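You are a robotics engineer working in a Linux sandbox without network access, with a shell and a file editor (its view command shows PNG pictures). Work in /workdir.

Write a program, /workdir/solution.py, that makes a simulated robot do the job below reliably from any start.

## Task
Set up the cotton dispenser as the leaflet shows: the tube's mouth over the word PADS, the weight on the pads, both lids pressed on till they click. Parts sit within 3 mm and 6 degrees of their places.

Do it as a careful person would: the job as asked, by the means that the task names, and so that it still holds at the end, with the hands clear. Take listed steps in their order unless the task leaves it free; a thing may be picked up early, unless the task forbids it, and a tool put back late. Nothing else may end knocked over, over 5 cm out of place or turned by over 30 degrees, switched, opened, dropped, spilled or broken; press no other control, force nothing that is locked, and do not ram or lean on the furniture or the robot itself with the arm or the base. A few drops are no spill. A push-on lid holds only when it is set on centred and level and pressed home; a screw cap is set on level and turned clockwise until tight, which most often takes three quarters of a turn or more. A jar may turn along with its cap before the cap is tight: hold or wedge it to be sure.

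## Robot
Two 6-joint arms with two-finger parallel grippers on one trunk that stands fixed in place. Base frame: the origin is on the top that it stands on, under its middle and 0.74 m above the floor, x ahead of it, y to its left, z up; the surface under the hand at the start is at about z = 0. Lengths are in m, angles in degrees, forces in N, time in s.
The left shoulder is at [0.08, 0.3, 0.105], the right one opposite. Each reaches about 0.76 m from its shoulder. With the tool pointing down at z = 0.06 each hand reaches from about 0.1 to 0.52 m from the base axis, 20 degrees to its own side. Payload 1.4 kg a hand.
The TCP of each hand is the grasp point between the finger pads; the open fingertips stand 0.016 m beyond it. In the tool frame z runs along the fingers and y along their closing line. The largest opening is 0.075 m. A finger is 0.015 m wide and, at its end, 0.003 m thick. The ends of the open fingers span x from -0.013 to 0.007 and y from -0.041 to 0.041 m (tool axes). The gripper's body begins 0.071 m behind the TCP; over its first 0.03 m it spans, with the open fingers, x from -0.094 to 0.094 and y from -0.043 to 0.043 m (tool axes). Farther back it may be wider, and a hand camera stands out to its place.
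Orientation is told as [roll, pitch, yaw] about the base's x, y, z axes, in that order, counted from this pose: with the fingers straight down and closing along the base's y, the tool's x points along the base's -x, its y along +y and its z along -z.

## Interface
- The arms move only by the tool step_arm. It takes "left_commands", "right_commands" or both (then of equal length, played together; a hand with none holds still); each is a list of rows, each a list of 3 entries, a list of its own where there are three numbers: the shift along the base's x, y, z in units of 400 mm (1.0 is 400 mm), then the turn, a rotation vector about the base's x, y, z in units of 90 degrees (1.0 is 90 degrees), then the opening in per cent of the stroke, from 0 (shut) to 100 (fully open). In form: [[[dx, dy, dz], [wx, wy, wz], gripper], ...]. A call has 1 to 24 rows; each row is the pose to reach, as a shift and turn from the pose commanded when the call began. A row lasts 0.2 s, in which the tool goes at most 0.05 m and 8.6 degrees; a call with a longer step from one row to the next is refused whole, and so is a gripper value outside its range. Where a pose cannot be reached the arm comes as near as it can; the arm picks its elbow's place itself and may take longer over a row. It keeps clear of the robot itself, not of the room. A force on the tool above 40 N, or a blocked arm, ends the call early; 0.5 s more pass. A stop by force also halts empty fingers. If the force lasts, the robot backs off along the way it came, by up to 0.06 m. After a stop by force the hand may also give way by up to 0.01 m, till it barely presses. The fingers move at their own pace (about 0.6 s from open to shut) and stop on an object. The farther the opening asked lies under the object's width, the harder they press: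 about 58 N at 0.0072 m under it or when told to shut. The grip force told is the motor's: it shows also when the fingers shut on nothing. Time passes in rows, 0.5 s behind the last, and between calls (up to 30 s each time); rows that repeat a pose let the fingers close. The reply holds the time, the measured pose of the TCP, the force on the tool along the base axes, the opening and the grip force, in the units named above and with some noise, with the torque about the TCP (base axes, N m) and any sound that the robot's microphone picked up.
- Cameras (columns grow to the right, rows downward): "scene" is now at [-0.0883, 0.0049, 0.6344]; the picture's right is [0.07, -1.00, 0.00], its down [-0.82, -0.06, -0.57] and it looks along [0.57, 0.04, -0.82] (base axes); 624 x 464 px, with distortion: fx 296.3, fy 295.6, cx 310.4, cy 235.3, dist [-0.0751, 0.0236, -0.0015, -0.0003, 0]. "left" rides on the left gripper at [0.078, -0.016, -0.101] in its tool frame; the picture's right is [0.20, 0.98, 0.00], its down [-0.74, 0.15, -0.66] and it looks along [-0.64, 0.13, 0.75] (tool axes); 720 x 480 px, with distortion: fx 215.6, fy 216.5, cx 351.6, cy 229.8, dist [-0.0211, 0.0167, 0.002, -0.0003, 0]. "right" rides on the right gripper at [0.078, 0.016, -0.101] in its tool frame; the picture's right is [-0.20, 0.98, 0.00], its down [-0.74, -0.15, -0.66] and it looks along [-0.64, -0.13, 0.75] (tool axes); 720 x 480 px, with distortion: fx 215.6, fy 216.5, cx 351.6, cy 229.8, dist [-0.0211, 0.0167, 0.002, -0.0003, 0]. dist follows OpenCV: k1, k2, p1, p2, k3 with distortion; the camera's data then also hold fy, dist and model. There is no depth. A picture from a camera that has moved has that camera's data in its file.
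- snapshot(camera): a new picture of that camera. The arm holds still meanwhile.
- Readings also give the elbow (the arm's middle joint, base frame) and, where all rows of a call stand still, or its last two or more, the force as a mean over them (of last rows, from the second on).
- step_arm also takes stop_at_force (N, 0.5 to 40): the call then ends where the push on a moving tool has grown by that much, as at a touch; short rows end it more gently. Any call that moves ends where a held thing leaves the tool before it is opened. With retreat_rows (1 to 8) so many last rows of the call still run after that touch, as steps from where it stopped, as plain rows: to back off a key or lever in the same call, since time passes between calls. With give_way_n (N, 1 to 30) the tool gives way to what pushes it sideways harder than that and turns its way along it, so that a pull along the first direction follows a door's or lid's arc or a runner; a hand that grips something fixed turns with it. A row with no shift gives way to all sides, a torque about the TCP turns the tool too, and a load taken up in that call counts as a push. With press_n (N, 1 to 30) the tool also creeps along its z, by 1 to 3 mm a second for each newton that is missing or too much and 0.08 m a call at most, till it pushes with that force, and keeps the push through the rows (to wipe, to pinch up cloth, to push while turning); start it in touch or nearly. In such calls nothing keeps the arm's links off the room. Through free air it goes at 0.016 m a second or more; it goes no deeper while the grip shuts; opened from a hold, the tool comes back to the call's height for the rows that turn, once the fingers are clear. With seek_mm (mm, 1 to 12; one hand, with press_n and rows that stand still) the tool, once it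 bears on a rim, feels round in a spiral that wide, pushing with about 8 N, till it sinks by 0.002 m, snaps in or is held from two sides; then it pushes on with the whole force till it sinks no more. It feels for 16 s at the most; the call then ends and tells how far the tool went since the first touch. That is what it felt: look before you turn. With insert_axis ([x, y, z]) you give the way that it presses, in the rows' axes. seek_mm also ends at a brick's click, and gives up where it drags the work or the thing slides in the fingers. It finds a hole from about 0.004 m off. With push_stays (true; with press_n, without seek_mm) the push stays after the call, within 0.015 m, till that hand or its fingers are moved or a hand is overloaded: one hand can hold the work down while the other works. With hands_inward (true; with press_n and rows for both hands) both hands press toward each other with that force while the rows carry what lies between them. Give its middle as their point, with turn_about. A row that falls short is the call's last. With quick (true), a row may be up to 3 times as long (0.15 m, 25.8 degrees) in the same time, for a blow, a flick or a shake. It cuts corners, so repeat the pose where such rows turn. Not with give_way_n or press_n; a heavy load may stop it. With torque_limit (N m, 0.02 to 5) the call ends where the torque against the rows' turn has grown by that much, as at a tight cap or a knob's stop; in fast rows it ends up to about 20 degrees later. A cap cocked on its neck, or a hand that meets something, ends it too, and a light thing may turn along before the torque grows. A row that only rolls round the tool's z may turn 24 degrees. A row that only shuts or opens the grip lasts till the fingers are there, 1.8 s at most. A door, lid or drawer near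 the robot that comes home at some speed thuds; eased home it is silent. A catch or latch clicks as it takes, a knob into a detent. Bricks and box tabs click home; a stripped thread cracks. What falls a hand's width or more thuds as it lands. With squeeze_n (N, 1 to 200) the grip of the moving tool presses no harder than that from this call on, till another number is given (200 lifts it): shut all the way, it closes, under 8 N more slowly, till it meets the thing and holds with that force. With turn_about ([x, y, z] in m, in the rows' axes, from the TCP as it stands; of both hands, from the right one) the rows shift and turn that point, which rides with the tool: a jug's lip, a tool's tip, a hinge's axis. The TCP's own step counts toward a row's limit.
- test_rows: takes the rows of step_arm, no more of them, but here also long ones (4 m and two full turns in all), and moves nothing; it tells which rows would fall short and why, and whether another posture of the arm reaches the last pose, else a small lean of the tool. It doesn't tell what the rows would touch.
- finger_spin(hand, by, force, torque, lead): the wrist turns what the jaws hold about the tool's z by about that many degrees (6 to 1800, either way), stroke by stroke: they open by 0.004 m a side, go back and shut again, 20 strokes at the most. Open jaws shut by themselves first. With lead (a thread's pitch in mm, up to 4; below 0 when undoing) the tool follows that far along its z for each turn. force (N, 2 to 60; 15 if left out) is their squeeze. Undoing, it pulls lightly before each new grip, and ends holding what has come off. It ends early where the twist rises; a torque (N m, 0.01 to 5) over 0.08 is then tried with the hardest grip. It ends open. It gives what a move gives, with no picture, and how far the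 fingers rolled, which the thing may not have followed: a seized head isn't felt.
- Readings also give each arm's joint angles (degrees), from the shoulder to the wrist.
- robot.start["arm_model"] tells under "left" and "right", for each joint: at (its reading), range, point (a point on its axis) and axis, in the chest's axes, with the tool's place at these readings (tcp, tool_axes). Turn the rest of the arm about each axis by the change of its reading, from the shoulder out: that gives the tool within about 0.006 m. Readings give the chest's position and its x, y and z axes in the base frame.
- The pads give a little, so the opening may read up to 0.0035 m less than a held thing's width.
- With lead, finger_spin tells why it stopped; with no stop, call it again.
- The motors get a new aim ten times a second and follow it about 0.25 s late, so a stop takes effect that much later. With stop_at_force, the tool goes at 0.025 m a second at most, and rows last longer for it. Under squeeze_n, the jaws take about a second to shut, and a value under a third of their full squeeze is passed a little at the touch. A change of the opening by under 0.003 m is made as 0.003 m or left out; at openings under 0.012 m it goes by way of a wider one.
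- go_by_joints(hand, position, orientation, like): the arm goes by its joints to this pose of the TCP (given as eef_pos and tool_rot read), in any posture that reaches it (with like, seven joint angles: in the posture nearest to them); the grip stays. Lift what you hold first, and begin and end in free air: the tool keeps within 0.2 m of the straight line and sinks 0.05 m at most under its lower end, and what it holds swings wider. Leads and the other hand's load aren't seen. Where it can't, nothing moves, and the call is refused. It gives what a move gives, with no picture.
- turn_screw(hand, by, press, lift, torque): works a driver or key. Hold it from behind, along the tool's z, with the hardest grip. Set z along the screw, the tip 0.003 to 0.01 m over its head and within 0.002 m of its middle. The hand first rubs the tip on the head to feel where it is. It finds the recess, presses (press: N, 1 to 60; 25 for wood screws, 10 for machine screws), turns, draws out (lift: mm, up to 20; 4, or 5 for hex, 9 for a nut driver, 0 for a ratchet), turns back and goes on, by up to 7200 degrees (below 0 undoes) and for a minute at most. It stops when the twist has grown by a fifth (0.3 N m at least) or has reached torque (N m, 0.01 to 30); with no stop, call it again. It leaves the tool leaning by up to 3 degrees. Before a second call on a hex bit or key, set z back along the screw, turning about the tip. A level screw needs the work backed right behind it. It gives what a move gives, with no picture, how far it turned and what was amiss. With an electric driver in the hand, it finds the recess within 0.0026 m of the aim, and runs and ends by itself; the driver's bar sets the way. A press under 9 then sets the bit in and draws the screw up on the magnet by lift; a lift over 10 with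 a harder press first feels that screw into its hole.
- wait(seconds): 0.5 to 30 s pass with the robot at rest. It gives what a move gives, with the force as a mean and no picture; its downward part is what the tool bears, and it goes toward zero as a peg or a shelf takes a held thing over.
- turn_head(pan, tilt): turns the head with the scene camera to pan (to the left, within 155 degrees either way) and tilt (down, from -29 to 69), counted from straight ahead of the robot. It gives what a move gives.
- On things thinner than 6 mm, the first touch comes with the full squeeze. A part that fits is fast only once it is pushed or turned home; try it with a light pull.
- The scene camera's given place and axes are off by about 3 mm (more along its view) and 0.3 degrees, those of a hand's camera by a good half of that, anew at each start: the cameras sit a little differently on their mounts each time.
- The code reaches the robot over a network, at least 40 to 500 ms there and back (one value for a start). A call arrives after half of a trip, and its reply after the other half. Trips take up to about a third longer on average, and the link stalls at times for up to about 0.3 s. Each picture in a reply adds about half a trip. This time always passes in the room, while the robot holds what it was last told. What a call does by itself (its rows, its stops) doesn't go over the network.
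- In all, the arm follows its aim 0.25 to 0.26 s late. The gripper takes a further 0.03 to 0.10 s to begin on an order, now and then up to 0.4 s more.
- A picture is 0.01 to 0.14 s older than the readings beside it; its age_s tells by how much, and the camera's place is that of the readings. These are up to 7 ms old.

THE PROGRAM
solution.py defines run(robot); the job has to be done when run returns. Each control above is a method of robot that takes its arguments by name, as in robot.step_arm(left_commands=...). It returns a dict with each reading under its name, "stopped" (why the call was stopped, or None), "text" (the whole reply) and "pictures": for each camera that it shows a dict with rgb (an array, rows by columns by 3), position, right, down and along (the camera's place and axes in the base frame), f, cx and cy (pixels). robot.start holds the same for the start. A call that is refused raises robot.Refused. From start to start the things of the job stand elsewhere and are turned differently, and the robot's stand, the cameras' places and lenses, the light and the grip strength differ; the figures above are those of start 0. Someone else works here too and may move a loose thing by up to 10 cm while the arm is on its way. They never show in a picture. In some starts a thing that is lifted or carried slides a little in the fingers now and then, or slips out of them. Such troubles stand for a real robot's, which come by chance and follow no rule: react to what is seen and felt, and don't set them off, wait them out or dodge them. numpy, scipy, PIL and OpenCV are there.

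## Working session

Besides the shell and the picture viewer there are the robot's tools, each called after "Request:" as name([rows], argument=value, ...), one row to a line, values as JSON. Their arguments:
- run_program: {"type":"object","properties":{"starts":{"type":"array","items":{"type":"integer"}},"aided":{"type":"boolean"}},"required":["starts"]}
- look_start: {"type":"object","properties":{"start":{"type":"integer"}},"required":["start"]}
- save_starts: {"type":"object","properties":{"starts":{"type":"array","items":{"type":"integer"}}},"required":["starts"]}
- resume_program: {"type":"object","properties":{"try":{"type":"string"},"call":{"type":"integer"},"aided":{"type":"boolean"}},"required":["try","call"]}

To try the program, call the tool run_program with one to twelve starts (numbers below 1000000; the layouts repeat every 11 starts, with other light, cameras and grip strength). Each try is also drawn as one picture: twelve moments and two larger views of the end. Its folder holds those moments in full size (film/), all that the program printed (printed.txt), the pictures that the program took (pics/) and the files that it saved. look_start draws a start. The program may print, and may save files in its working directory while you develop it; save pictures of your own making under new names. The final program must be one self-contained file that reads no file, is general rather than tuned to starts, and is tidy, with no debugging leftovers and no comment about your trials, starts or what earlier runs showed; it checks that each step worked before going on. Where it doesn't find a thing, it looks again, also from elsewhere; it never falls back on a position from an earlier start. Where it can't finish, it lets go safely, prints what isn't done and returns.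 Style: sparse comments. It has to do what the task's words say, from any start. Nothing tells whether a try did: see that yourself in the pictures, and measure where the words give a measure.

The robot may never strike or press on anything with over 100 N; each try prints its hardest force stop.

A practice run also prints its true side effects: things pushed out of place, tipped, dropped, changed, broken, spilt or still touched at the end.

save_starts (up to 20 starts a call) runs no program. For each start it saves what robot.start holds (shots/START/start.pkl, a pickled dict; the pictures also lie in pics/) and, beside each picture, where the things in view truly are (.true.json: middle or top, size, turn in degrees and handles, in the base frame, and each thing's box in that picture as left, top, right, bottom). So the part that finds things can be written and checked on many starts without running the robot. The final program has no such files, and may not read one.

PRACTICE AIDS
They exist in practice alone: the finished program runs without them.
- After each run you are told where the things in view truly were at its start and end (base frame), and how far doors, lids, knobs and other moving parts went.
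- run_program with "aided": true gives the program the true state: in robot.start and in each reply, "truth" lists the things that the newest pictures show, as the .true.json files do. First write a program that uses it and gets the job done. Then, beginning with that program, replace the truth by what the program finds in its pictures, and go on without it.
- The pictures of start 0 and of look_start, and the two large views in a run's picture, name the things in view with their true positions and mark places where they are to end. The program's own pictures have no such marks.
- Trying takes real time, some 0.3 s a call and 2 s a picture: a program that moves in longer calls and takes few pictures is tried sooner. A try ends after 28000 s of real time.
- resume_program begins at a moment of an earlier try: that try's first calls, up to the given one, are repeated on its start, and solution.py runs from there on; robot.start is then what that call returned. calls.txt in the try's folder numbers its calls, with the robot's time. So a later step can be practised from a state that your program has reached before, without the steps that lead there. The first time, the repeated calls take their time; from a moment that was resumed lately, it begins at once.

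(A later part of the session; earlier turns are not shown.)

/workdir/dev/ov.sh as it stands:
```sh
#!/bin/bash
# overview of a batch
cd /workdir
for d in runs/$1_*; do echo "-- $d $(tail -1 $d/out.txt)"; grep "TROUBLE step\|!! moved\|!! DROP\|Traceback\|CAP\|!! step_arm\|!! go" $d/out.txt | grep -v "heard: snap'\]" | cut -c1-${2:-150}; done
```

Request:
run_program(starts=[98,99,100,101,102,103,104,105,106,107,108], aided=true)

```text
start 98: the program ran to its end; ended at 1175 s after 359 calls; force stops 0; side effects: none; picture: runs/036_start98/film.png
truly, at the start (base frame, m): dispenser block middle [0.282, 0.125, 0.014], turned -93.0 degrees; pad tube middle [0.407, 0.309, 0.059], turned -85.0 degrees; cotton pad stack middle [0.415, 0.411, 0.033], turned -81.0 degrees; steel weight middle [0.205, 0.303, 0.012], turned -117.0 degrees; square bud jar middle [0.344, -0.14, 0.044], turned -95.0 degrees; cotton bud sheaf middle [0.145, -0.234, 0.037], turned -104.0 degrees; toner bottle middle [0.359, -0.217, 0.053], turned -65.0 degrees; round bamboo lid middle [0.217, 0.417, 0.014], turned -52.0 degrees; square bamboo lid middle [0.199, -0.135, 0.014], turned -54.0 degrees; wipe drawer middle [0.395, -0.322, 0.015], turned -89.0 degrees; wipe drawer middle [0.24, -0.32, 0.015], turned -92.0 degrees; wipe drawer middle [0.235, -0.41, 0.015], turned -88.0 degrees; green unit frame middle [0.338, -0.505, 0.059], turned -90.0 degrees; dispenser leaflet middle [0.525, 0.03, 0.133], turned -97.0 degrees; drawer unit leaflet middle [0.549, -0.595, 0.133], turned -90.0 degrees
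truly, at the end (base frame, m): dispenser block middle [0.282, 0.125, 0.014], turned -93.0 degrees; pad tube middle [0.285, 0.187, 0.073], turned -93.0 degrees; cotton pad stack middle [0.285, 0.187, 0.065], turned -131.0 degrees; steel weight middle [0.284, 0.188, 0.109], turned 180.0 degrees; square bud jar middle [0.22, -0.065, 0.031], turned -60.0 degrees; cotton bud sheaf middle [0.145, -0.234, 0.037], turned -104.0 degrees; toner bottle middle [0.359, -0.217, 0.053], turned -65.0 degrees; round bamboo lid middle [0.285, 0.187, 0.139], turned -138.0 degrees; square bamboo lid middle [0.199, -0.136, 0.014], turned -54.0 degrees
Setback: practice drop.
Setback: the jar is nowhere to be seen.
Setback: no arm can bring the jar to its place.
Setback: no arm can bring the jar to its place.
Setback: no arm can bring the jar to its place.
Setback: no arm can bring the jar to its place.
Not done: jar, bud sheaf, square lid, toner.

start 99: the program ran to its end; ended at 898 s after 404 calls; force stops 0; side effects: none; picture: runs/036_start99/film.png
truly, at the start (base frame, m): dispenser block middle [0.355, 0.114, 0.014], turned -121.0 degrees; pad tube middle [0.324, 0.285, 0.059], turned -24.0 degrees; cotton pad stack middle [0.234, 0.347, 0.033], turned -112.0 degrees; steel weight middle [0.168, 0.183, 0.012], turned -74.0 degrees; square bud jar middle [0.499, -0.148, 0.044], turned -88.0 degrees; cotton bud sheaf middle [0.426, -0.297, 0.037], turned -82.0 degrees; toner bottle middle [0.511, -0.257, 0.053], turned -64.0 degrees; round bamboo lid middle [0.158, 0.347, 0.014], turned -84.0 degrees; square bamboo lid middle [0.207, -0.197, 0.014], turned -89.0 degrees; wipe drawer middle [0.445, -0.372, 0.015], turned -89.0 degrees; wipe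 drawer middle [0.29, -0.37, 0.015], turned -92.0 degrees; wipe drawer middle [0.285, -0.46, 0.015], turned -88.0 degrees; dispenser leaflet middle [0.595, 0.116, 0.133], turned -93.0 degrees; green unit frame middle [0.388, -0.555, 0.059], turned -90.0 degrees; drawer unit leaflet middle [0.599, -0.645, 0.133], turned -90.0 degrees
truly, at the end (base frame, m): dispenser block middle [0.355, 0.114, 0.014], turned -121.0 degrees; pad tube middle [0.386, 0.167, 0.073], turned -121.0 degrees; cotton pad stack middle [0.386, 0.167, 0.065], turned -165.0 degrees; steel weight middle [0.387, 0.167, 0.109], turned -75.0 degrees; square bud jar middle [0.351, 0.109, 0.058], turned -121.0 degrees; cotton bud sheaf middle [0.354, 0.11, 0.056], turned -24.0 degrees; toner bottle middle [0.321, 0.057, 0.067], turned -123.0 degrees; round bamboo lid middle [0.386, 0.167, 0.139], turned 176.0 degrees; square bamboo lid middle [0.351, 0.109, 0.109], turned -31.0 degrees
Setback: practice drop.
Setback: practice drop.
Setback: the jar is not where it was.

start 100: the program ran to its end; ended at 1169 s after 560 calls; force stops 0; side effects: none; picture: runs/036_start100/film.png
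truly, at the start (base frame, m): dispenser block middle [0.371, 0.115, 0.014], turned -105.0 degrees; pad tube middle [0.374, 0.288, 0.059], turned -59.0 degrees; cotton pad stack middle [0.482, 0.385, 0.033], turned -92.0 degrees; steel weight middle [0.252, 0.285, 0.012], turned -95.0 degrees; square bud jar middle [0.465, -0.215, 0.044], turned -93.0 degrees; cotton bud sheaf middle [0.341, -0.254, 0.037], turned -84.0 degrees; toner bottle middle [0.519, -0.291, 0.053], turned -71.0 degrees; round bamboo lid middle [0.244, 0.366, 0.014], turned -123.0 degrees; square bamboo lid middle [0.211, -0.216, 0.014], turned -116.0 degrees; wipe drawer middle [0.445, -0.372, 0.015], turned -89.0 degrees; wipe drawer middle [0.29, -0.37, 0.015], turned -92.0 degrees; wipe drawer middle [0.285, -0.46, 0.015], turned -88.0 degrees; green unit frame middle [0.388, -0.555, 0.059], turned -90.0 degrees; dispenser leaflet middle [0.58, 0.046, 0.133], turned -93.0 degrees; drawer unit leaflet middle [0.599, -0.645, 0.133], turned -90.0 degrees
truly, at the end (base frame, m): dispenser block middle [0.371, 0.115, 0.014], turned -105.0 degrees; pad tube middle [0.386, 0.175, 0.073], turned -104.0 degrees; cotton pad stack middle [0.386, 0.176, 0.065], turned -162.0 degrees; steel weight middle [0.385, 0.176, 0.109], turned -124.0 degrees; square bud jar middle [0.369, 0.11, 0.058], turned 76.0 degrees; cotton bud sheaf middle [0.368, 0.108, 0.056], turned -37.0 degrees; toner bottle middle [0.354, 0.051, 0.067], turned -105.0 degrees; round bamboo lid middle [0.386, 0.175, 0.139], turned -175.0 degrees; square bamboo lid middle [0.369, 0.11, 0.109], turned -14.0 degrees
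Setback: practice drop.
Setback: the pad stack is not where it was.
Setback: practice drop.
Setback: practice drop.
Setback: practice drop.

start 101: the program ran to its end; ended at 894 s after 419 calls; force stops 0; side effects: none; picture: runs/036_start101/film.png
truly, at the start (base frame, m): dispenser block middle [0.321, 0.108, 0.014], turned -58.0 degrees; pad tube middle [0.283, 0.283, 0.059], turned -20.0 degrees; cotton pad stack middle [0.27, 0.399, 0.033], turned -83.0 degrees; steel weight middle [0.18, 0.232, 0.012], turned -78.0 degrees; square bud jar middle [0.403, -0.173, 0.044], turned -67.0 degrees; cotton bud sheaf middle [0.342, -0.294, 0.037], turned -120.0 degrees; toner bottle middle [0.454, -0.24, 0.053], turned -91.0 degrees; square bamboo lid middle [0.172, -0.106, 0.014], turned -106.0 degrees; wipe drawer middle [0.445, -0.372, 0.015], turned -89.0 degrees; wipe drawer middle [0.29, -0.37, 0.015], turned -92.0 degrees; wipe drawer middle [0.285, -0.46, 0.015], turned -88.0 degrees; green unit frame middle [0.388, -0.555, 0.059], turned -90.0 degrees; dispenser leaflet middle [0.582, 0.02, 0.133], turned -90.0 degrees; drawer unit leaflet middle [0.599, -0.645, 0.133], turned -90.0 degrees
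truly, at the end (base frame, m): dispenser block middle [0.321, 0.108, 0.014], turned -58.0 degrees; pad tube middle [0.288, 0.161, 0.073], turned -58.0 degrees; cotton pad stack middle [0.288, 0.16, 0.065], turned -179.0 degrees; steel weight middle [0.288, 0.161, 0.109], turned -107.0 degrees; square bud jar middle [0.324, 0.102, 0.058], turned 32.0 degrees; cotton bud sheaf middle [0.324, 0.103, 0.056], turned 60.0 degrees; toner bottle middle [0.356, 0.052, 0.067], turned -60.0 degrees; round bamboo lid middle [0.288, 0.161, 0.139], turned -176.0 degrees; square bamboo lid middle [0.324, 0.102, 0.109], turned 32.0 degrees
Setback: practice drop.
Setback: practice drop.

start 102: the program ran to its end; ended at 1104 s after 560 calls; force stops 0; side effects: none; picture: runs/036_start102/film.png
truly, at the start (base frame, m): dispenser block middle [0.342, 0.216, 0.014], turned -88.0 degrees; pad tube middle [0.39, 0.401, 0.059], turned -28.0 degrees; cotton pad stack middle [0.475, 0.393, 0.033], turned -104.0 degrees; steel weight middle [0.186, 0.322, 0.012], turned -54.0 degrees; square bud jar middle [0.358, -0.143, 0.044], turned -87.0 degrees; cotton bud sheaf middle [0.236, -0.147, 0.037], turned -112.0 degrees; toner bottle middle [0.483, -0.199, 0.053], turned -84.0 degrees; square bamboo lid middle [0.25, 0.011, 0.014], turned -84.0 degrees; wipe drawer middle [0.445, -0.272, 0.015], turned -89.0 degrees; wipe drawer middle [0.29, -0.27, 0.015], turned -92.0 degrees; wipe drawer middle [0.285, -0.36, 0.015], turned -88.0 degrees; green unit frame middle [0.388, -0.455, 0.059], turned -90.0 degrees; dispenser leaflet middle [0.548, 0.113, 0.133], turned -85.0 degrees; drawer unit leaflet middle [0.599, -0.545, 0.133], turned -90.0 degrees
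truly, at the end (base frame, m): dispenser block middle [0.342, 0.216, 0.014], turned -88.0 degrees; pad tube middle [0.34, 0.278, 0.073], turned -88.0 degrees; cotton pad stack middle [0.34, 0.277, 0.065], turned -117.0 degrees; steel weight middle [0.34, 0.278, 0.109], turned -104.0 degrees; square bud jar middle [0.342, 0.21, 0.058], turned 92.0 degrees; cotton bud sheaf middle [0.341, 0.21, 0.056], turned 29.0 degrees; toner bottle middle [0.344, 0.15, 0.067], turned -89.0 degrees; round bamboo lid middle [0.34, 0.278, 0.139], turned -150.0 degrees; square bamboo lid middle [0.342, 0.21, 0.109], turned 2.0 degrees
Setback: practice drop.
Setback: practice drop.
Setback: the jar faces another way.
Setback: practice drop.

start 103: the program ran to its end; ended at 1216 s after 575 calls; force stops 0; side effects: none; picture: runs/036_start103/film.png
truly, at the start (base frame, m): dispenser block middle [0.376, 0.125, 0.014], turned -66.0 degrees; pad tube middle [0.397, 0.295, 0.059], turned -47.0 degrees; cotton pad stack middle [0.335, 0.408, 0.033], turned -104.0 degrees; steel weight middle [0.178, 0.172, 0.012], turned -69.0 degrees; square bud jar middle [0.392, -0.145, 0.044], turned -131.0 degrees; cotton bud sheaf middle [0.263, -0.163, 0.037], turned -111.0 degrees; toner bottle middle [0.442, -0.278, 0.053], turned -95.0 degrees; round bamboo lid middle [0.252, 0.294, 0.014], turned -105.0 degrees; square bamboo lid middle [0.161, -0.125, 0.014], turned -91.0 degrees; wipe drawer middle [0.445, -0.372, 0.015], turned -89.0 degrees; wipe drawer middle [0.29, -0.37, 0.015], turned -92.0 degrees; wipe drawer middle [0.285, -0.46, 0.015], turned -88.0 degrees; dispenser leaflet middle [0.587, 0.097, 0.133], turned -91.0 degrees; green unit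 frame middle [0.388, -0.555, 0.059], turned -90.0 degrees; drawer unit leaflet middle [0.599, -0.645, 0.133], turned -90.0 degrees
truly, at the end (base frame, m): dispenser block middle [0.376, 0.125, 0.014], turned -66.0 degrees; pad tube middle [0.351, 0.181, 0.073], turned -66.0 degrees; cotton pad stack middle [0.35, 0.181, 0.065], turned -142.0 degrees; steel weight middle [0.351, 0.18, 0.109], turned -59.0 degrees; square bud jar middle [0.379, 0.12, 0.058], turned 114.0 degrees; cotton bud sheaf middle [0.379, 0.119, 0.056], turned -65.0 degrees; toner bottle middle [0.403, 0.065, 0.067], turned -67.0 degrees; round bamboo lid middle [0.351, 0.181, 0.139], turned -49.0 degrees; square bamboo lid middle [0.379, 0.12, 0.109], turned 24.0 degrees
Setback: practice drop.
Setback: practice drop.
Setback: practice drop.
Setback: practice drop.
Setback: the square lid is not where it was.

start 104: the program ran to its end; ended at 874 s after 480 calls; force stops 0; side effects: none; picture: runs/036_start104/film.png
truly, at the start (base frame, m): dispenser block middle [0.335, 0.129, 0.014], turned -97.0 degrees; pad tube middle [0.359, 0.29, 0.059], turned -52.0 degrees; cotton pad stack middle [0.271, 0.336, 0.033], turned -90.0 degrees; steel weight middle [0.164, 0.279, 0.012], turned -51.0 degrees; square bud jar middle [0.344, -0.148, 0.044], turned -88.0 degrees; cotton bud sheaf middle [0.357, -0.246, 0.037], turned -96.0 degrees; toner bottle middle [0.441, -0.25, 0.053], turned -62.0 degrees; square bamboo lid middle [0.142, -0.063, 0.014], turned -90.0 degrees; wipe drawer middle [0.395, -0.372, 0.015], turned -89.0 degrees; wipe drawer middle [0.24, -0.37, 0.015], turned -92.0 degrees; wipe drawer middle [0.235, -0.46, 0.015], turned -88.0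 degrees; green unit frame middle [0.338, -0.555, 0.059], turned -90.0 degrees; dispenser leaflet middle [0.529, 0.033, 0.133], turned -93.0 degrees; drawer unit leaflet middle [0.549, -0.645, 0.133], turned -90.0 degrees
truly, at the end (base frame, m): dispenser block middle [0.335, 0.129, 0.014], turned -97.0 degrees; pad tube middle [0.342, 0.191, 0.073], turned -97.0 degrees; cotton pad stack middle [0.341, 0.19, 0.065], turned 0.0 degrees; steel weight middle [0.343, 0.191, 0.109], turned -118.0 degrees; square bud jar middle [0.334, 0.122, 0.058], turned -7.0 degrees; cotton bud sheaf middle [0.334, 0.122, 0.056], turned -39.0 degrees; toner bottle middle [0.327, 0.064, 0.067], turned -98.0 degrees; round bamboo lid middle [0.342, 0.191, 0.139], turned -175.0 degrees; square bamboo lid middle [0.334, 0.122, 0.109], turned -6.0 degrees
Setback: practice drop.
Setback: practice drop.

start 105: the program ran to its end; ended at 1174 s after 587 calls; force stops 0; side effects: none; picture: runs/036_start105/film.png
truly, at the start (base frame, m): dispenser block middle [0.386, 0.102, 0.014], turned -98.0 degrees; pad tube middle [0.376, 0.277, 0.059], turned -47.0 degrees; cotton pad stack middle [0.339, 0.415, 0.033], turned -74.0 degrees; steel weight middle [0.177, 0.238, 0.012], turned -91.0 degrees; square bud jar middle [0.385, -0.144, 0.044], turned -80.0 degrees; cotton bud sheaf middle [0.416, -0.295, 0.037], turned -59.0 degrees; toner bottle middle [0.505, -0.193, 0.053], turned -54.0 degrees; round bamboo lid middle [0.232, 0.362, 0.014], turned -112.0 degrees; square bamboo lid middle [0.28, -0.154, 0.014], turned -54.0 degrees; wipe drawer middle [0.445, -0.372, 0.015], turned -89.0 degrees; wipe drawer middle [0.29, -0.37, 0.015], turned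 -92.0 degrees; wipe drawer middle [0.285, -0.46, 0.015], turned -88.0 degrees; green unit frame middle [0.388, -0.555, 0.059], turned -90.0 degrees; dispenser leaflet middle [0.581, 0.127, 0.133], turned -91.0 degrees; drawer unit leaflet middle [0.599, -0.645, 0.133], turned -90.0 degrees
truly, at the end (base frame, m): dispenser block middle [0.386, 0.102, 0.014], turned -98.0 degrees; pad tube middle [0.394, 0.163, 0.073], turned -98.0 degrees; cotton pad stack middle [0.395, 0.162, 0.065], turned -52.0 degrees; steel weight middle [0.394, 0.162, 0.109], turned 177.0 degrees; square bud jar middle [0.385, 0.096, 0.058], turned 82.0 degrees; cotton bud sheaf middle [0.385, 0.096, 0.056], turned 2.0 degrees; toner bottle middle [0.377, 0.036, 0.067], turned -100.0 degrees; round bamboo lid middle [0.394, 0.163, 0.139], turned 166.0 degrees; square bamboo lid middle [0.385, 0.096, 0.109], turned -8.0 degrees
Setback: practice drop.
Setback: practice drop.
Setback: practice drop.
Setback: the jar is not where it was.
Setback: practice drop.

start 106: the program ran to its end; ended at 2189 s after 567 calls; force stops 0; side effects: du drawer2 was pushed out of place; du drawer2 was dropped, not set down; picture: runs/036_start106/film.png
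truly, at the start (base frame, m): dispenser block middle [0.26, 0.273, 0.014], turned -98.0 degrees; pad tube middle [0.423, 0.445, 0.059], turned -75.0 degrees; cotton pad stack middle [0.443, 0.526, 0.033], turned -89.0 degrees; steel weight middle [0.136, 0.383, 0.012], turned -62.0 degrees; square bud jar middle [0.377, 0.034, 0.044], turned -82.0 degrees; cotton bud sheaf middle [0.157, -0.078, 0.037], turned -119.0 degrees; toner bottle middle [0.365, -0.134, 0.053], turned -108.0 degrees; round bamboo lid middle [0.231, 0.459, 0.014], turned -114.0 degrees; square bamboo lid middle [0.12, 0.003, 0.014], turned -80.0 degrees; wipe drawer middle [0.395, -0.222, 0.015], turned -89.0 degrees; green unit frame middle [0.338, -0.405, 0.059], turned -90.0 degrees; wipe drawer middle [0.235, -0.31, 0.015], turned -88.0 degrees; wipe drawer middle [0.24, -0.22, 0.015], turned -92.0 degrees; drawer unit leaflet middle [0.549, -0.495, 0.133], turned -90.0 degrees
truly, at the end (base frame, m): dispenser block middle [0.26, 0.273, 0.014], turned -98.0 degrees; pad tube middle [0.304, 0.616, 0.027], turned -85.0 degrees; cotton pad stack middle [0.443, 0.526, 0.033], turned -89.0 degrees; square bud jar middle [0.386, 0.051, 0.044], turned -85.0 degrees; cotton bud sheaf middle [0.157, -0.078, 0.037], turned -119.0 degrees; toner bottle middle [0.365, -0.134, 0.053], turned -108.0 degrees; round bamboo lid middle [0.231, 0.459, 0.014], turned -114.0 degrees; square bamboo lid middle [0.12, 0.003, 0.014], turned -80.0 degrees; wipe drawer middle [0.31, -0.044, 0.015], turned -105.0 degrees; dispenser leaflet middle [0.555, 0.133, 0.133], turned -90.0 degrees; wipe drawer middle [0.395, -0.222, 0.015], turned -89.0 degrees; wipe drawer middle [0.236, -0.31, 0.015], turned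 -88.0 degrees; green unit frame middle [0.338, -0.406, 0.059], turned -90.0 degrees
Setback: practice drop.
Setback: no arm can bring the tube to its place.
Setback: no arm can bring the tube to its place.
Setback: the fingers did not close on the tube.
Setback: no arm can bring the tube to its place.
Setback: no arm can bring the tube to its place.
Setback: the tube is not where it was.
Setback: the tube is not where it was.
Setback: no arm can bring the tube to its place.
Setback: no arm can bring the tube to its place.

start 107: the program ran to its end; ended at 1203 s after 609 calls; force stops 0; side effects: none; picture: runs/036_start107/film.png
truly, at the start (base frame, m): dispenser block middle [0.297, 0.122, 0.014], turned -59.0 degrees; pad tube middle [0.36, 0.294, 0.059], turned -78.0 degrees; cotton pad stack middle [0.325, 0.404, 0.033], turned -63.0 degrees; steel weight middle [0.256, 0.283, 0.012], turned -93.0 degrees; square bud jar middle [0.472, -0.101, 0.044], turned -97.0 degrees; cotton bud sheaf middle [0.314, -0.282, 0.037], turned -113.0 degrees; toner bottle middle [0.454, -0.233, 0.053], turned -85.0 degrees; round bamboo lid middle [0.166, 0.307, 0.014], turned -82.0 degrees; square bamboo lid middle [0.333, -0.173, 0.014], turned -52.0 degrees; wipe drawer middle [0.445, -0.372, 0.015], turned -89.0 degrees; wipe drawer middle [0.29, -0.37, 0.015], turned -92.0 degrees; dispenser leaflet middle [0.556, 0.182, 0.133], turned -89.0 degrees; wipe drawer middle [0.285, -0.46, 0.015], turned -88.0 degrees; green unit frame middle [0.388, -0.555, 0.059], turned -90.0 degrees; drawer unit leaflet middle [0.599, -0.645, 0.133], turned -90.0 degrees
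truly, at the end (base frame, m): dispenser block middle [0.297, 0.122, 0.014], turned -59.0 degrees; pad tube middle [0.265, 0.176, 0.073], turned -60.0 degrees; cotton pad stack middle [0.266, 0.174, 0.065], turned 177.0 degrees; steel weight middle [0.265, 0.175, 0.109], turned 175.0 degrees; square bud jar middle [0.3, 0.117, 0.058], turned 122.0 degrees; cotton bud sheaf middle [0.3, 0.117, 0.056], turned -31.0 degrees; toner bottle middle [0.33, 0.065, 0.067], turned -60.0 degrees; round bamboo lid middle [0.265, 0.176, 0.139], turned 124.0 degrees; square bamboo lid middle [0.3, 0.117, 0.109], turned -58.0 degrees
Setback: practice drop.
Setback: the left arm was stopped (stopped in row 10 (left hand): the held thing left the tool; the commanded pose is now the measured one).
Setback: the round lid is not where it was.
Setback: practice drop.
Setback: practice drop.
Setback: the left arm was stopped (stopped in row 10 (left hand): the held thing left the tool; the commanded pose is now the measured one).

start 108: the program ran to its end; ended at 866 s after 454 calls; force stops 0; side effects: none; picture: runs/036_start108/film.png
truly, at the start (base frame, m): dispenser block middle [0.39, 0.106, 0.014], turned -81.0 degrees; pad tube middle [0.459, 0.312, 0.059], turned -52.0 degrees; cotton pad stack middle [0.269, 0.415, 0.033], turned -114.0 degrees; steel weight middle [0.206, 0.197, 0.012], turned -128.0 degrees; square bud jar middle [0.424, -0.131, 0.044], turned -115.0 degrees; cotton bud sheaf middle [0.198, -0.226, 0.037], turned -75.0 degrees; toner bottle middle [0.448, -0.254, 0.053], turned -84.0 degrees; round bamboo lid middle [0.162, 0.31, 0.014], turned -76.0 degrees; square bamboo lid middle [0.255, -0.121, 0.014], turned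 -101.0 degrees; wipe drawer middle [0.445, -0.372, 0.015], turned -89.0 degrees; wipe drawer middle [0.29, -0.37, 0.015], turned -92.0 degrees; wipe drawer middle [0.285, -0.46, 0.015], turned -88.0 degrees; green unit frame middle [0.388, -0.555, 0.059], turned -90.0 degrees; dispenser leaflet middle [0.594, 0.025, 0.133], turned -88.0 degrees; drawer unit leaflet middle [0.599, -0.645, 0.133], turned -90.0 degrees
truly, at the end (base frame, m): dispenser block middle [0.39, 0.106, 0.014], turned -81.0 degrees; pad tube middle [0.381, 0.166, 0.073], turned -82.0 degrees; cotton pad stack middle [0.38, 0.166, 0.065], turned 158.0 degrees; steel weight middle [0.379, 0.167, 0.109], turned -119.0 degrees; square bud jar middle [0.391, 0.1, 0.058], turned -80.0 degrees; cotton bud sheaf middle [0.391, 0.099, 0.056], turned 26.0 degrees; toner bottle middle [0.4, 0.04, 0.067], turned -83.0 degrees; round bamboo lid middle [0.381, 0.166, 0.139], turned -143.0 degrees; square bamboo lid middle [0.391, 0.1, 0.109], turned 10.0 degrees
Setback: practice drop.
Setback: practice drop.
Setback: practice drop.
Setback: practice drop.
```

```bash
cd /workdir; ls; wc -l src/*.py; dev/ov.sh 036 | head -80
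```

```text
dev
pics
runs
shots
solution.py
src
start0
tab.py
v
  114 src/a_geom.py
  119 src/b_shape.py
  139 src/c_parts.py
  232 src/d_view.py
  116 src/e_kin.py
  121 src/f_world.py
  132 src/g_arm.py
  217 src/h_sight.py
  244 src/i_plan.py
   72 src/j_hands.py
  161 src/k_scout.py
  249 src/l_job.py
 1916 total
-- runs/036_start100 [560 1169] END real 1945s
[77 160] !! DROPPED pad stack from [486. 387. 171.]
[79 165] TROUBLE step practice drop
[121 286] !! moved pad stack [0.312, -0.053, 0.022] [0.25, 0.02, 0.022] tilt 91 yaw 179.0 10.0
[123 288] TROUBLE step the pad stack is not where it was
[267 560] !! DROPPED jar from [331.  48.  81.]
[269 564] TROUBLE step practice drop
[427 898] !! step_arm ['heard: thud']
[427 898] !! DROPPED square lid from [ 266. -182.  131.]
[429 900] TROUBLE step practice drop
[503 1047] !! DROPPED toner from [ 419. -153.   87.]
[505 1050] TROUBLE step practice drop
-- runs/036_start101 [419 894] END real 1455s
[137 290] !! step_arm ['heard: thud']
[137 290] !! DROPPED round lid from [283. 249. 208.]
[139 293] TROUBLE step practice drop
[249 513] !! step_arm ['heard: thud']
[249 513] !! DROPPED bud sheaf from [ 349. -135.  171.]
[251 518] TROUBLE step practice drop
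-- runs/036_start102 [560 1104] END real 1897s
[66 144] !! step_arm ['heard: thud']
[66 144] !! DROPPED pad stack from [437. 365. 168.]
[68 148] TROUBLE step practice drop
[256 496] !! step_arm ['heard: thud']
[256 496] !! DROPPED jar from [270.  28. 116.]
[258 500] TROUBLE step practice drop
[275 556] TROUBLE step the jar faces another way
[387 770] !! DROPPED bud sheaf from [209. -38. 123.]
[389 775] TROUBLE step practice drop
-- runs/036_start103 [575 1216] END real 2036s
[41 104] !! DROPPED tube from [344. 181.  51.]
[43 108] TROUBLE step practice drop
[84 236] !! moved tube [0.281, -0.005, 0.027] [0.281, 0.022, 0.027] tilt 90 yaw 90.0 90.0
[156 377] !! step_arm ['heard: thud']
[156 377] !! DROPPED pad stack from [361. 277. 166.]
[158 382] TROUBLE step practice drop
[249 542] !! step_arm ['heard: thud']
[249 542] !! DROPPED round lid from [338. 196. 198.]
[251 544] TROUBLE step practice drop
[316 681] !! step_arm ['heard: thud']
[316 681] !! DROPPED jar from [330. -13.  88.]
[318 685] TROUBLE step practice drop
[471 1034] !! moved square lid [0.161, -0.125, 0.014] [0.202, -0.192, 0.014] tilt 0 yaw -91.0 -88.0
[473 1035] TROUBLE step the square lid is not where it was
-- runs/036_start104 [480 874] END real 1424s
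[74 154] !! step_arm ['heard: thud']
[74 154] !! DROPPED pad stack from [320. 277. 166.]
[76 159] TROUBLE step practice drop
[348 642] !! step_arm ['heard: thud']
[348 642] !! DROPPED bud sheaf from [300.  72. 147.]
[350 646] TROUBLE step practice drop
-- runs/036_start105 [587 1174] END real 2031s
[37 96] !! moved round lid [0.232, 0.362, 0.014] [0.207, 0.377, 0.014] tilt 0 yaw -112.0 -111.0
[37 96] !! DROPPED tube from [385. 248.  64.]
[39 100] TROUBLE step practice drop
[136 307] !! step_arm ['heard: thud']
[136 307] !! DROPPED pad stack from [352. 235. 199.]
[138 312] TROUBLE step practice drop
[218 462] !! step_arm ['heard: thud']
[218 462] !! DROPPED weight from [341. 188. 198.]
[220 465] TROUBLE step practice drop
[374 776] !! moved jar [0.385, -0.144, 0.044] [0.36, -0.236, 0.044] tilt 0 yaw -80.0 -78.0
[375 776] TROUBLE step the jar is not where it was
[398 816] !! DROPPED jar from [374.  75.  63.]
[400 820] TROUBLE step practice drop
-- runs/036_start106 [568 2189] END real 3602s
[98 249] !! DROPPED tube from [379. 406.  78.]
[100 253] TROUBLE step practice drop
[111 299] TROUBLE step no arm can bring the tube to its place
[168 572] TROUBLE step no arm can bring the tube to its place
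[287 1057] TROUBLE step the fingers did not close on the tube
[300 1082] !! moved jar [0.377, 0.034, 0.044] [0.386, 0.051, 0.044] tilt 0 yaw -82.0 -85.0
[300 1082] !! step_arm ['heard: thud, thud']
[324 1171] TROUBLE step no arm can bring the tube to its place
[430 1654] TROUBLE step no arm can bring the tube to its place
[462 1800] TROUBLE step the tube is not where it was
[487 1871] TROUBLE step the tube is not where it was
[532 2078] TROUBLE step no arm can bring the tube to its place
[564 2183] TROUBLE step no arm can bring the tube to its place
[568 2189] CAP
```

```bash
cd /workdir; cat src/k_scout.py src/l_job.py
```

```text
# ---------------------------------------------------------------- keeping track of the parts

NUDGED = sigmas(4, 0.1, 0.05, 4)
SLIPPED = np.array([1.2 * MM, 0.2 * MM, 1.2 * MM, 0.4 * DEG, 3 * DEG, 0.4 * DEG])
SEARCH_ORDER = (BLOCK, TONER, BUDS, ROUND_LID, SQUARE_LID, PADS, TUBE, JAR, WEIGHT)


class Scout:
    """Finds the parts, and finds them again when they have moved."""

    def __init__(self, robot, world, sight, planner, hands):
        self.robot, self.world, self.sight, self.planner, self.hands = robot, world, sight, planner, hands
        self.shunned = {part: [] for part in SEARCH_ORDER}  # places where a find did not bear a closer look
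        self.lost = {}  # where a part was when it dropped or vanished
        self.backdrops = []  # scene pictures from before that
        self.sure = set()  # seen again from close by
        self.plain = set()  # not too faint for the scene camera

    def slack(self, part):
        """Covariance of what may have happened to the part unnoticed."""
        world = self.world
        if world.parent[part] is None:
            return world.jolt(part, NUDGED)
        if world.parent[part] is part.home:
            return world.jolt(part, sigmas(1.5, min(12, (part.entry - part.seat[2, 3]) / MM / 2), 3, 3))
        A = adjoint(inv(world.value[part]) @ frame(TIP / 2))
        return A * SLIPPED ** 2 @ A.T + world.jolt(part, sigmas(0, 0.3 * (part.height - part.grip.tip) / MM, 0, 2))

    def sees(self, view, part):
        seen = self.sight.observe(view, part, self.slack(part), part in self.sure)
        far = np.linalg.norm(self.world.middle(part) - self.world.pose(view.name)[:3, 3])
        telling = far < 0.34 or (view.name == 'scene' and part in self.plain)
        if seen and view.name == 'scene':
            self.plain.add(part)
        elif seen and far < (0.5 if part in (*LIDS, BUDS, TONER) else 0.36):
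            self.sure.add(part)
        return seen if seen or telling else None

    def doubt(self, part):
        self.sure.discard(part)
        self.plain.discard(part)

    def dismiss(self, part):
        self.shunned[part] = self.shunned[part][-3:] + [self.world.pose(part)[:2, 3]]
        self.world.forget(part)

    def search(self, view, part, around=None):
        """Looks for the part on the table, or only around a point; first on its home if it fell there."""
        self.doubt(part)
        poses, shunned = stances(part), self.shunned[part] * (view.name == 'scene')
        astray = part in (BUDS, TONER) and (part in self.lost or self.planner.whim)
        area = self.planner.table(0.1 if astray else 0.005)
        if around is not None:
            area = np.clip(around[:2] + [[-0.12], [0.12]], *area)
        if part in self.lost and part.home in self.world.value:
            rim = apply(self.world.pose(part.home), np.r_[part.seat[:2, 3], part.entry])
            if np.hypot(*(rim - self.lost[part])[:2]) < 0.06 and self.sight.search(
                    view, part, [raised(T, rim[2]) for T in poses], rim[:2] + [[-0.03], [0.03]], shunned):
                return True
            poses += fallen_stances(part, bool(view.stale.any() or self.planner.whim))
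        return self.sight.search(view, part, poses, area, shunned)

    def track(self, view, part):
        """Like sees, for a loose part; if it is gone, it is looked for round about."""
        seen = self.sees(view, part)
        if seen is False:
            middle = self.world.middle(part)
            if part in self.sure:
                self.lost[part] = middle
            self.search(view, part, middle)
        return seen

    def loose_parts(self):
        return [part for part in SEARCH_ORDER if part in self.world.value and self.world.parent[part] is None]

    def review(self, camera):
        view = self.sight.take(camera)
        for part in self.loose_parts():
            self.track(view, part)
        return view

    def view_of(self, point, hands=SIDES, ignore=()):
        arm, T = self.planner.viewpoint(hands, np.r_[point[:2], max(point[2] - 0.06, 0)], ignore)
        arm.grip(STROKE)
        self.hands.travel(arm, T)
        return self.review(arm.hand)

    def look(self, arm, part):
        """Updates the block, the part and its home from the hand's camera; whether the part shows."""
        world, view = self.world, self.sight.take(arm.hand)
        if self.sees(view, BLOCK) is False and self.track(self.sight.take('scene'), BLOCK) is False:
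            raise Trouble('the block has moved')
        if world.parent[part] is not None:
            if part.home is not BLOCK:
                self.sight.observe(view, part.home)
            return self.sees(view, part)
        seen = self.track(view, part)
        if seen is False:
            raise Trouble(f'the {part.name} is not where it was')
        T = world.pose(part)
        if seen and (lean_of(T) < 45 * DEG or is_lying_jar(part, T)) and self.sight.face(view, part):
            raise Trouble(f'the {part.name} faces another way')
        return seen

    def confirm(self, part):
        """Takes a close look at a part in doubt, and forgets it unless it is there."""
        for _ in range(2):
            if part in self.loose_parts() and part not in self.sure:
                with suppress(Trouble):
                    view = self.view_of(self.world.middle(part), ignore=[part])
                    if part in self.sure:
                        self.sight.face(view, part, part in self.lost)
        if part in self.loose_parts() and part not in self.sure:
            self.dismiss(part)
        return part in self.world.value

    def views(self, part):
        """Pictures from ever more places, each of where the part is likeliest after those before."""
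        group = STEPS[:4] if part in STEPS[:4] else STEPS[4:]
        hints = [self.world.middle(other) for other in group if other in self.world.value] or [(0.35, 0, 0)]
        spots = self.planner.open_table(part, 0.13, 0.5, 0.03, 0.03)
        apart = np.linalg.norm(spots[:, None] - spots, axis=2)
        odds = np.exp(-np.linalg.norm((spots - self.lost.get(part, np.mean(hints, 0)))[:, :2], axis=1) / 0.2)
        self.hands.park()
        view = self.review('scene')
        for backdrop in self.backdrops * (part in self.lost):
            view.compare(backdrop, apply(inv(view.told), self.lost[part] * [1, 1, 0]))
        yield view
        odds *= (0.6 if part in (TUBE, JAR) else 0.25) ** self.sight.reveals(view, part, spots)
        for _ in range(10):
            k = np.argmax(odds * ((apart < 0.1) @ odds))
            odds[apart[k] < 0.05] *= 0.1
            with suppress(Trouble):
                view = self.view_of(spots[k])
                odds *= 0.05 ** self.sight.reveals(view, part, spots, 0.4)
                yield view
        self.hands.park()
        for pan in (30, -30, 0):
            self.robot.turn_head(pan=pan, tilt=58)
            yield self.sight.take('scene')

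    def find(self, part):
        if not self.confirm(part) and not any(self.search(view, part) and self.confirm(part) for view in self.views(part)):
            raise Trouble(f'the {part.name} is nowhere to be seen')

    def survey(self):
        """Maps the table, calibrates each arm on the block, and makes sure of every part."""
        sight, planner, view = self.sight, self.planner, self.sight.take('scene')
        self.backdrops = [view, view]
        planner.wall = sight.find_line(view, 1, (0.39, 0.9), -MIXES[BRIGHT], 10) or planner.wall
        planner.tape = sight.find_line(view, 1, (-0.6, 0), MIXES[BAMBOO], 6) or planner.tape
        for part in (*LEAFLETS, *SEARCH_ORDER):
            if part not in self.world.value:
                sight.search(view, part, stances(part), BACK_OF_TABLE if part in LEAFLETS else planner.table())
        self.find(BLOCK)
        for hand in SIDES:
            self.view_of(self.world.middle(BLOCK), [hand])
        for part in STEPS[::-1]:
            self.find(part)


# ---------------------------------------------------------------- the job

class Job:
    def __init__(self, robot):
        self.robot, self.world = robot, World()
        self.arms = {hand: Arm(robot, hand, self.world) for hand in SIDES}
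        self.sight = Sight(robot, self.world, self.arms)
        self.planner = Planner(self.world, self.arms)
        self.hands = Hands(self.world, self.arms, self.planner)
        self.scout = Scout(robot, self.world, self.sight, self.planner, self.hands)
        self.heard = {}  # how many clicks there had been when a part was picked up

    def begin(self):
        for hand, arm in self.arms.items():
            self.sight.find_fingers(View(hand, self.robot.start['pictures'][hand]))
            lift = [self.planner.via(hand, arm.q, arm.pose[2, 3] + dz) for dz in (0.02, 0.04, 0.06, 0.08)]
            arm.follow(lift + [PARKED])
        self.persist(self.scout.survey)

    def pick(self, part, plan):
        world, hands, arm = self.world, self.hands, plan.arm

        def grasp(lift=0.0):
            return raised(world.pose(part) @ plan.grasp, lift)

        arm.hold, self.heard[part] = plan.grip, self.clicks()
        arm.grip(gape(arm.hold.width))
        hands.travel(arm, grasp(hover(part)))
        seen = self.scout.look(arm, part)
        hands.slide(arm, grasp(6 * MM))
        if not self.scout.look(arm, part) and not seen:
            self.scout.doubt(part)
            raise Trouble(f'the {part.name} does not show between the fingers')
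        hands.close_in(arm, grasp(), sigmas(0.9 if arm.hold.width < 0.03 else 1.4, 1, 3, 2.5))
        arm.grip(0, part.squeeze)
        if not arm.grips():
            self.scout.doubt(part)
            raise Trouble(f'the fingers did not close on the {part.name}')
        world.attach(part, arm.tool)
        world.loosen(part, world.jolt(part, sigmas(1, 0.3, 0.7, 2), arm.hold.tip))
        hands.rise(arm, hover(part))

    def set_down(self, arm, part, spot):
        world, hands = self.world, self.hands
        hands.travel(arm, raised(spot, 0.025) @ inv(world.value[part]))
        self.scout.look(arm, part)
        hands.slide(arm, raised(spot, 4 * MM) @ inv(world.value[part]))
        hands.lower(arm, part, spot, MM)
        arm.grip(gape(arm.width))
        if lean_of(spot) < 60 * DEG:
            world.attach(part, None)
            world.loosen(part, world.jolt(part, sigmas(1.5, 3, 3, 2)))
            world.assume(None, part, righted(world.pose(part)), RESTING)
        else:
            self.sight.suppose(part, spot)
        if part in self.scout.lost:
            self.scout.lost[part] = world.middle(part)
            self.scout.doubt(part)
        hands.rise(arm, hover(part))

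    def enter(self, arm, part, turn, offset):
        """Aims the held part at its home's opening and lowers it in; False if it catches on the rim."""
        world, hands = self.world, self.hands

        def goal(height):
            return frame(offset) @ world.pose(part.home) @ upright(*part.seat[:2, 3], height, turn)

        def tool(height):
            return goal(height) @ inv(world.value[part])

        tolerance = sigmas(0.5 * part.play / MM, 1, 1.6, 0.9 if part.period == 90 * DEG else 1.8 if part.period else 8)
        hands.travel(arm, tool(part.entry + 0.015))
        for k in range(5):
            if self.scout.look(arm, part) is False:
                raise Trouble(f'the {part.name} does not show in the fingers')
            if not 2 * MM < self.level(part) - part.entry < 8 * MM:
                hands.slide(arm, tool(part.entry + 5.5 * MM))
                hands.trim(arm, part, goal(part.entry), tolerance)
            elif hands.trim(arm, part, goal(part.entry), tolerance, 1.1 + 0.2 * k):
                break
        if hands.lower(arm, part, goal(part.entry - 4.5 * MM), 2 * MM) > 2.5 * MM:
            return False
        for height in sorted({max(sunk(part), part.entry - 0.015), sunk(part)}, reverse=True):
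            if self.level(part) > height + 6 * MM:
                hands.slide(arm, tool(height), free=False)
            if hands.lower(arm, part, goal(height), 1.8 * MM) > 5 * MM:
                return False
        self.scout.look(arm, part)
        if self.level(part) > sunk(part) + 3.5 * MM:
            return False
        for k in range(4 if part is BUDS else 0):  # no wall guides the sheaf: it lands where it is let go
            if hands.trim(arm, part, goal(self.level(part)), sigmas(0.6, 1, 1.2, 30), 1 + 0.2 * k):
                break
            self.scout.look(arm, part)
        return True

    def insert(self, arm, part, turn):
        for shift in (0, -2 * MM, 2 * MM, 0):  # a picture tells least about the distance
            toward_camera = unit((self.world.pose(arm.hand) - self.world.pose(part))[:3, 3] * [1, 1, 0])
            if self.enter(arm, part, turn, shift * toward_camera):
                break
            self.hands.rise(arm, 0.012 + max(part.entry - self.level(part), 0))
        else:
            raise Trouble(f'the {part.name} does not go into the {part.home.name}')
        arm.grip(part.grip.width + 8 * MM)
        self.settle(part)
        self.hands.rise(arm, max(part.height, part.entry - sunk(part)) - part.grip.tip + 0.02)
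        self.scout.look(arm, part)

    def settle(self, part):
        """Takes it that a part let go in its home has dropped onto its seat."""
        self.world.attach(part, part.home)
        seat = part.seat @ upright(0, 0, 0, yaw_of(self.world.value[part]))
        self.world.put(part, seat, sigmas(0.6 * part.play / MM, 1.5, 0.5, 2), part.home)

    def level(self, part):
        """Height of the part's foot in its home; infinite unless it is over the opening."""
        place = self.world.relative(part.home, part)[0][:3, 3]
        return place[2] if np.hypot(*(place - part.seat[:3, 3])[:2]) < 0.025 else np.inf

    def seated(self, part):
        if part not in self.world.value or self.world.parent[part] is not part.home:
            return False
        T = inv(part.seat) @ self.world.value[part]
        return T[2, 3] < 4 * MM and lean_of(T) < 5 * DEG and abs(wrap(yaw_of(T), part.period or DEG)) < 4.5 * DEG

    def clicks(self):
        return sum(arm.clicks for arm in self.arms.values())

    def fast(self, part):
        return part not in LIDS or self.clicks() > self.heard[part]

    def install(self, part):
        scout = self.scout
        for _ in range(4):
            if self.seated(part):
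                return
            view = scout.review('scene')
            for other in scout.loose_parts():
                scout.confirm(other)
            scout.find(BLOCK)
            scout.find(part)
            scout.backdrops[1:] = [view]
            plan = self.planner.next_move(part)
            if plan is None:
                scout.dismiss(part)
                raise Trouble(f'no arm can bring the {part.name} to its place')
            self.pick(part, plan)
            if plan.spot is None:
                self.insert(plan.arm, part, plan.turn)
            else:
                self.set_down(plan.arm, part, plan.spot @ upright(0, 0, 0, plan.turn))
        raise Trouble(f'the {part.name} does not sit right')

    def press(self, lid):
        """Bears down on the knob with the shut fingertips, ever harder, till the lid clicks."""
        world, hands = self.world, self.hands

        def knob():
            return apply(world.pose(lid), UP * lid.height)

        def lever(hand):
            _, joints, axes = skeleton(hand, world.aim(hand, poses))
            return (np.cross(axes, knob() - joints)[..., 3:, 2] ** 2).sum(-1) / 0.01 ** 2

        corner = np.where(TILTS > 0, -5.5, 5)[:, None, None] * MM * ATTITUDES[..., 0] + ATTITUDES @ TIP
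        poses = frame(knob() - corner, ATTITUDES)
        arm, T = self.planner.best(SIDES, poses, 0, [lid, lid.home], (0, 0.02), lever)
        T = frame(-knob()) @ T
        arm.grip(0)
        hands.travel(arm, frame(knob() + UP * 0.02) @ T)
        if not self.scout.look(arm, lid) or not self.seated(lid):
            raise Trouble(f'the {lid.name} does not lie level')
        hands.slide(arm, frame(knob() + UP * 7 * MM) @ T)
        hands.close_in(arm, frame(knob()) @ T, sigmas(1, 1, 3, 5))
        for push in (9, 14, 19, 24, 29):
            arm.bow(0.3 * DEG, push)
            if self.fast(lid):
                return hands.rise(arm, 0.025)
        raise Trouble(f'the {lid.name} did not click')

    def step(self, part):
        self.install(part)
        if not self.fast(part):
            self.press(part)

    def follow_drop(self, arm, part):
        """Looks whether a part that slipped out has landed in its home; if not, it must be searched for."""
        above = self.level(part) - part.entry
        self.scout.lost[part] = self.world.middle(part)
        self.settle(part)
        landed = above < -2 * MM
        try:
            self.hands.rise(arm, 0.04)
            arm.grip(STROKE)
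            landed = (above < 0.04 and self.scout.look(arm, part)) or landed
        finally:
            if not landed:
                self.world.forget(part)

    def recover(self):
        """Frees the hands and takes them out of the way."""
        for arm in self.arms.values():
            arm.rest()
            part = arm.load()
            if part and arm.grips():
                self.hands.rise(arm, 0.02 + max(part.entry - self.level(part), 0))
                self.set_down(arm, part, self.planner.rest_for(arm, part))
            elif part:
                self.follow_drop(arm, part)
            elif arm.pose[2, 3] < 0.22:
                if arm.opening == 0 and arm.width > 3 * MM:
                    arm.grip(arm.width + 0.012)
                self.hands.rise(arm, 0.05)
        self.hands.park()

    def persist(self, action, *args, tries=12):
        """Recovers and tries again after each trouble, unless it is the same one over and over."""
        setbacks = []
        while len(setbacks) < tries and (len(setbacks) < 4 or len(set(setbacks[-4:])) > 1):
            try:
                self.planner.whim = 1.5 * max(len(setbacks) - 1, 0)
                if setbacks:
                    self.recover()
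                return action(*args)
            except Trouble as trouble:
                print(f'Setback: {trouble}.')
                setbacks.append(str(trouble))
        raise Trouble(setbacks[-1])

    def work(self):
        self.begin()
        for part in STEPS:
            self.persist(self.step, part)

    def undone(self):
        return [part.name for part in STEPS if not (self.seated(part) and self.fast(part))]


def run(robot):
    job = Job(robot)
    with suppress(Trouble):
        job.work()
    with suppress(Trouble):
        job.persist(job.recover, tries=3)
    if job.undone():
        print('Not done:', ', '.join(job.undone()) + '.')
```

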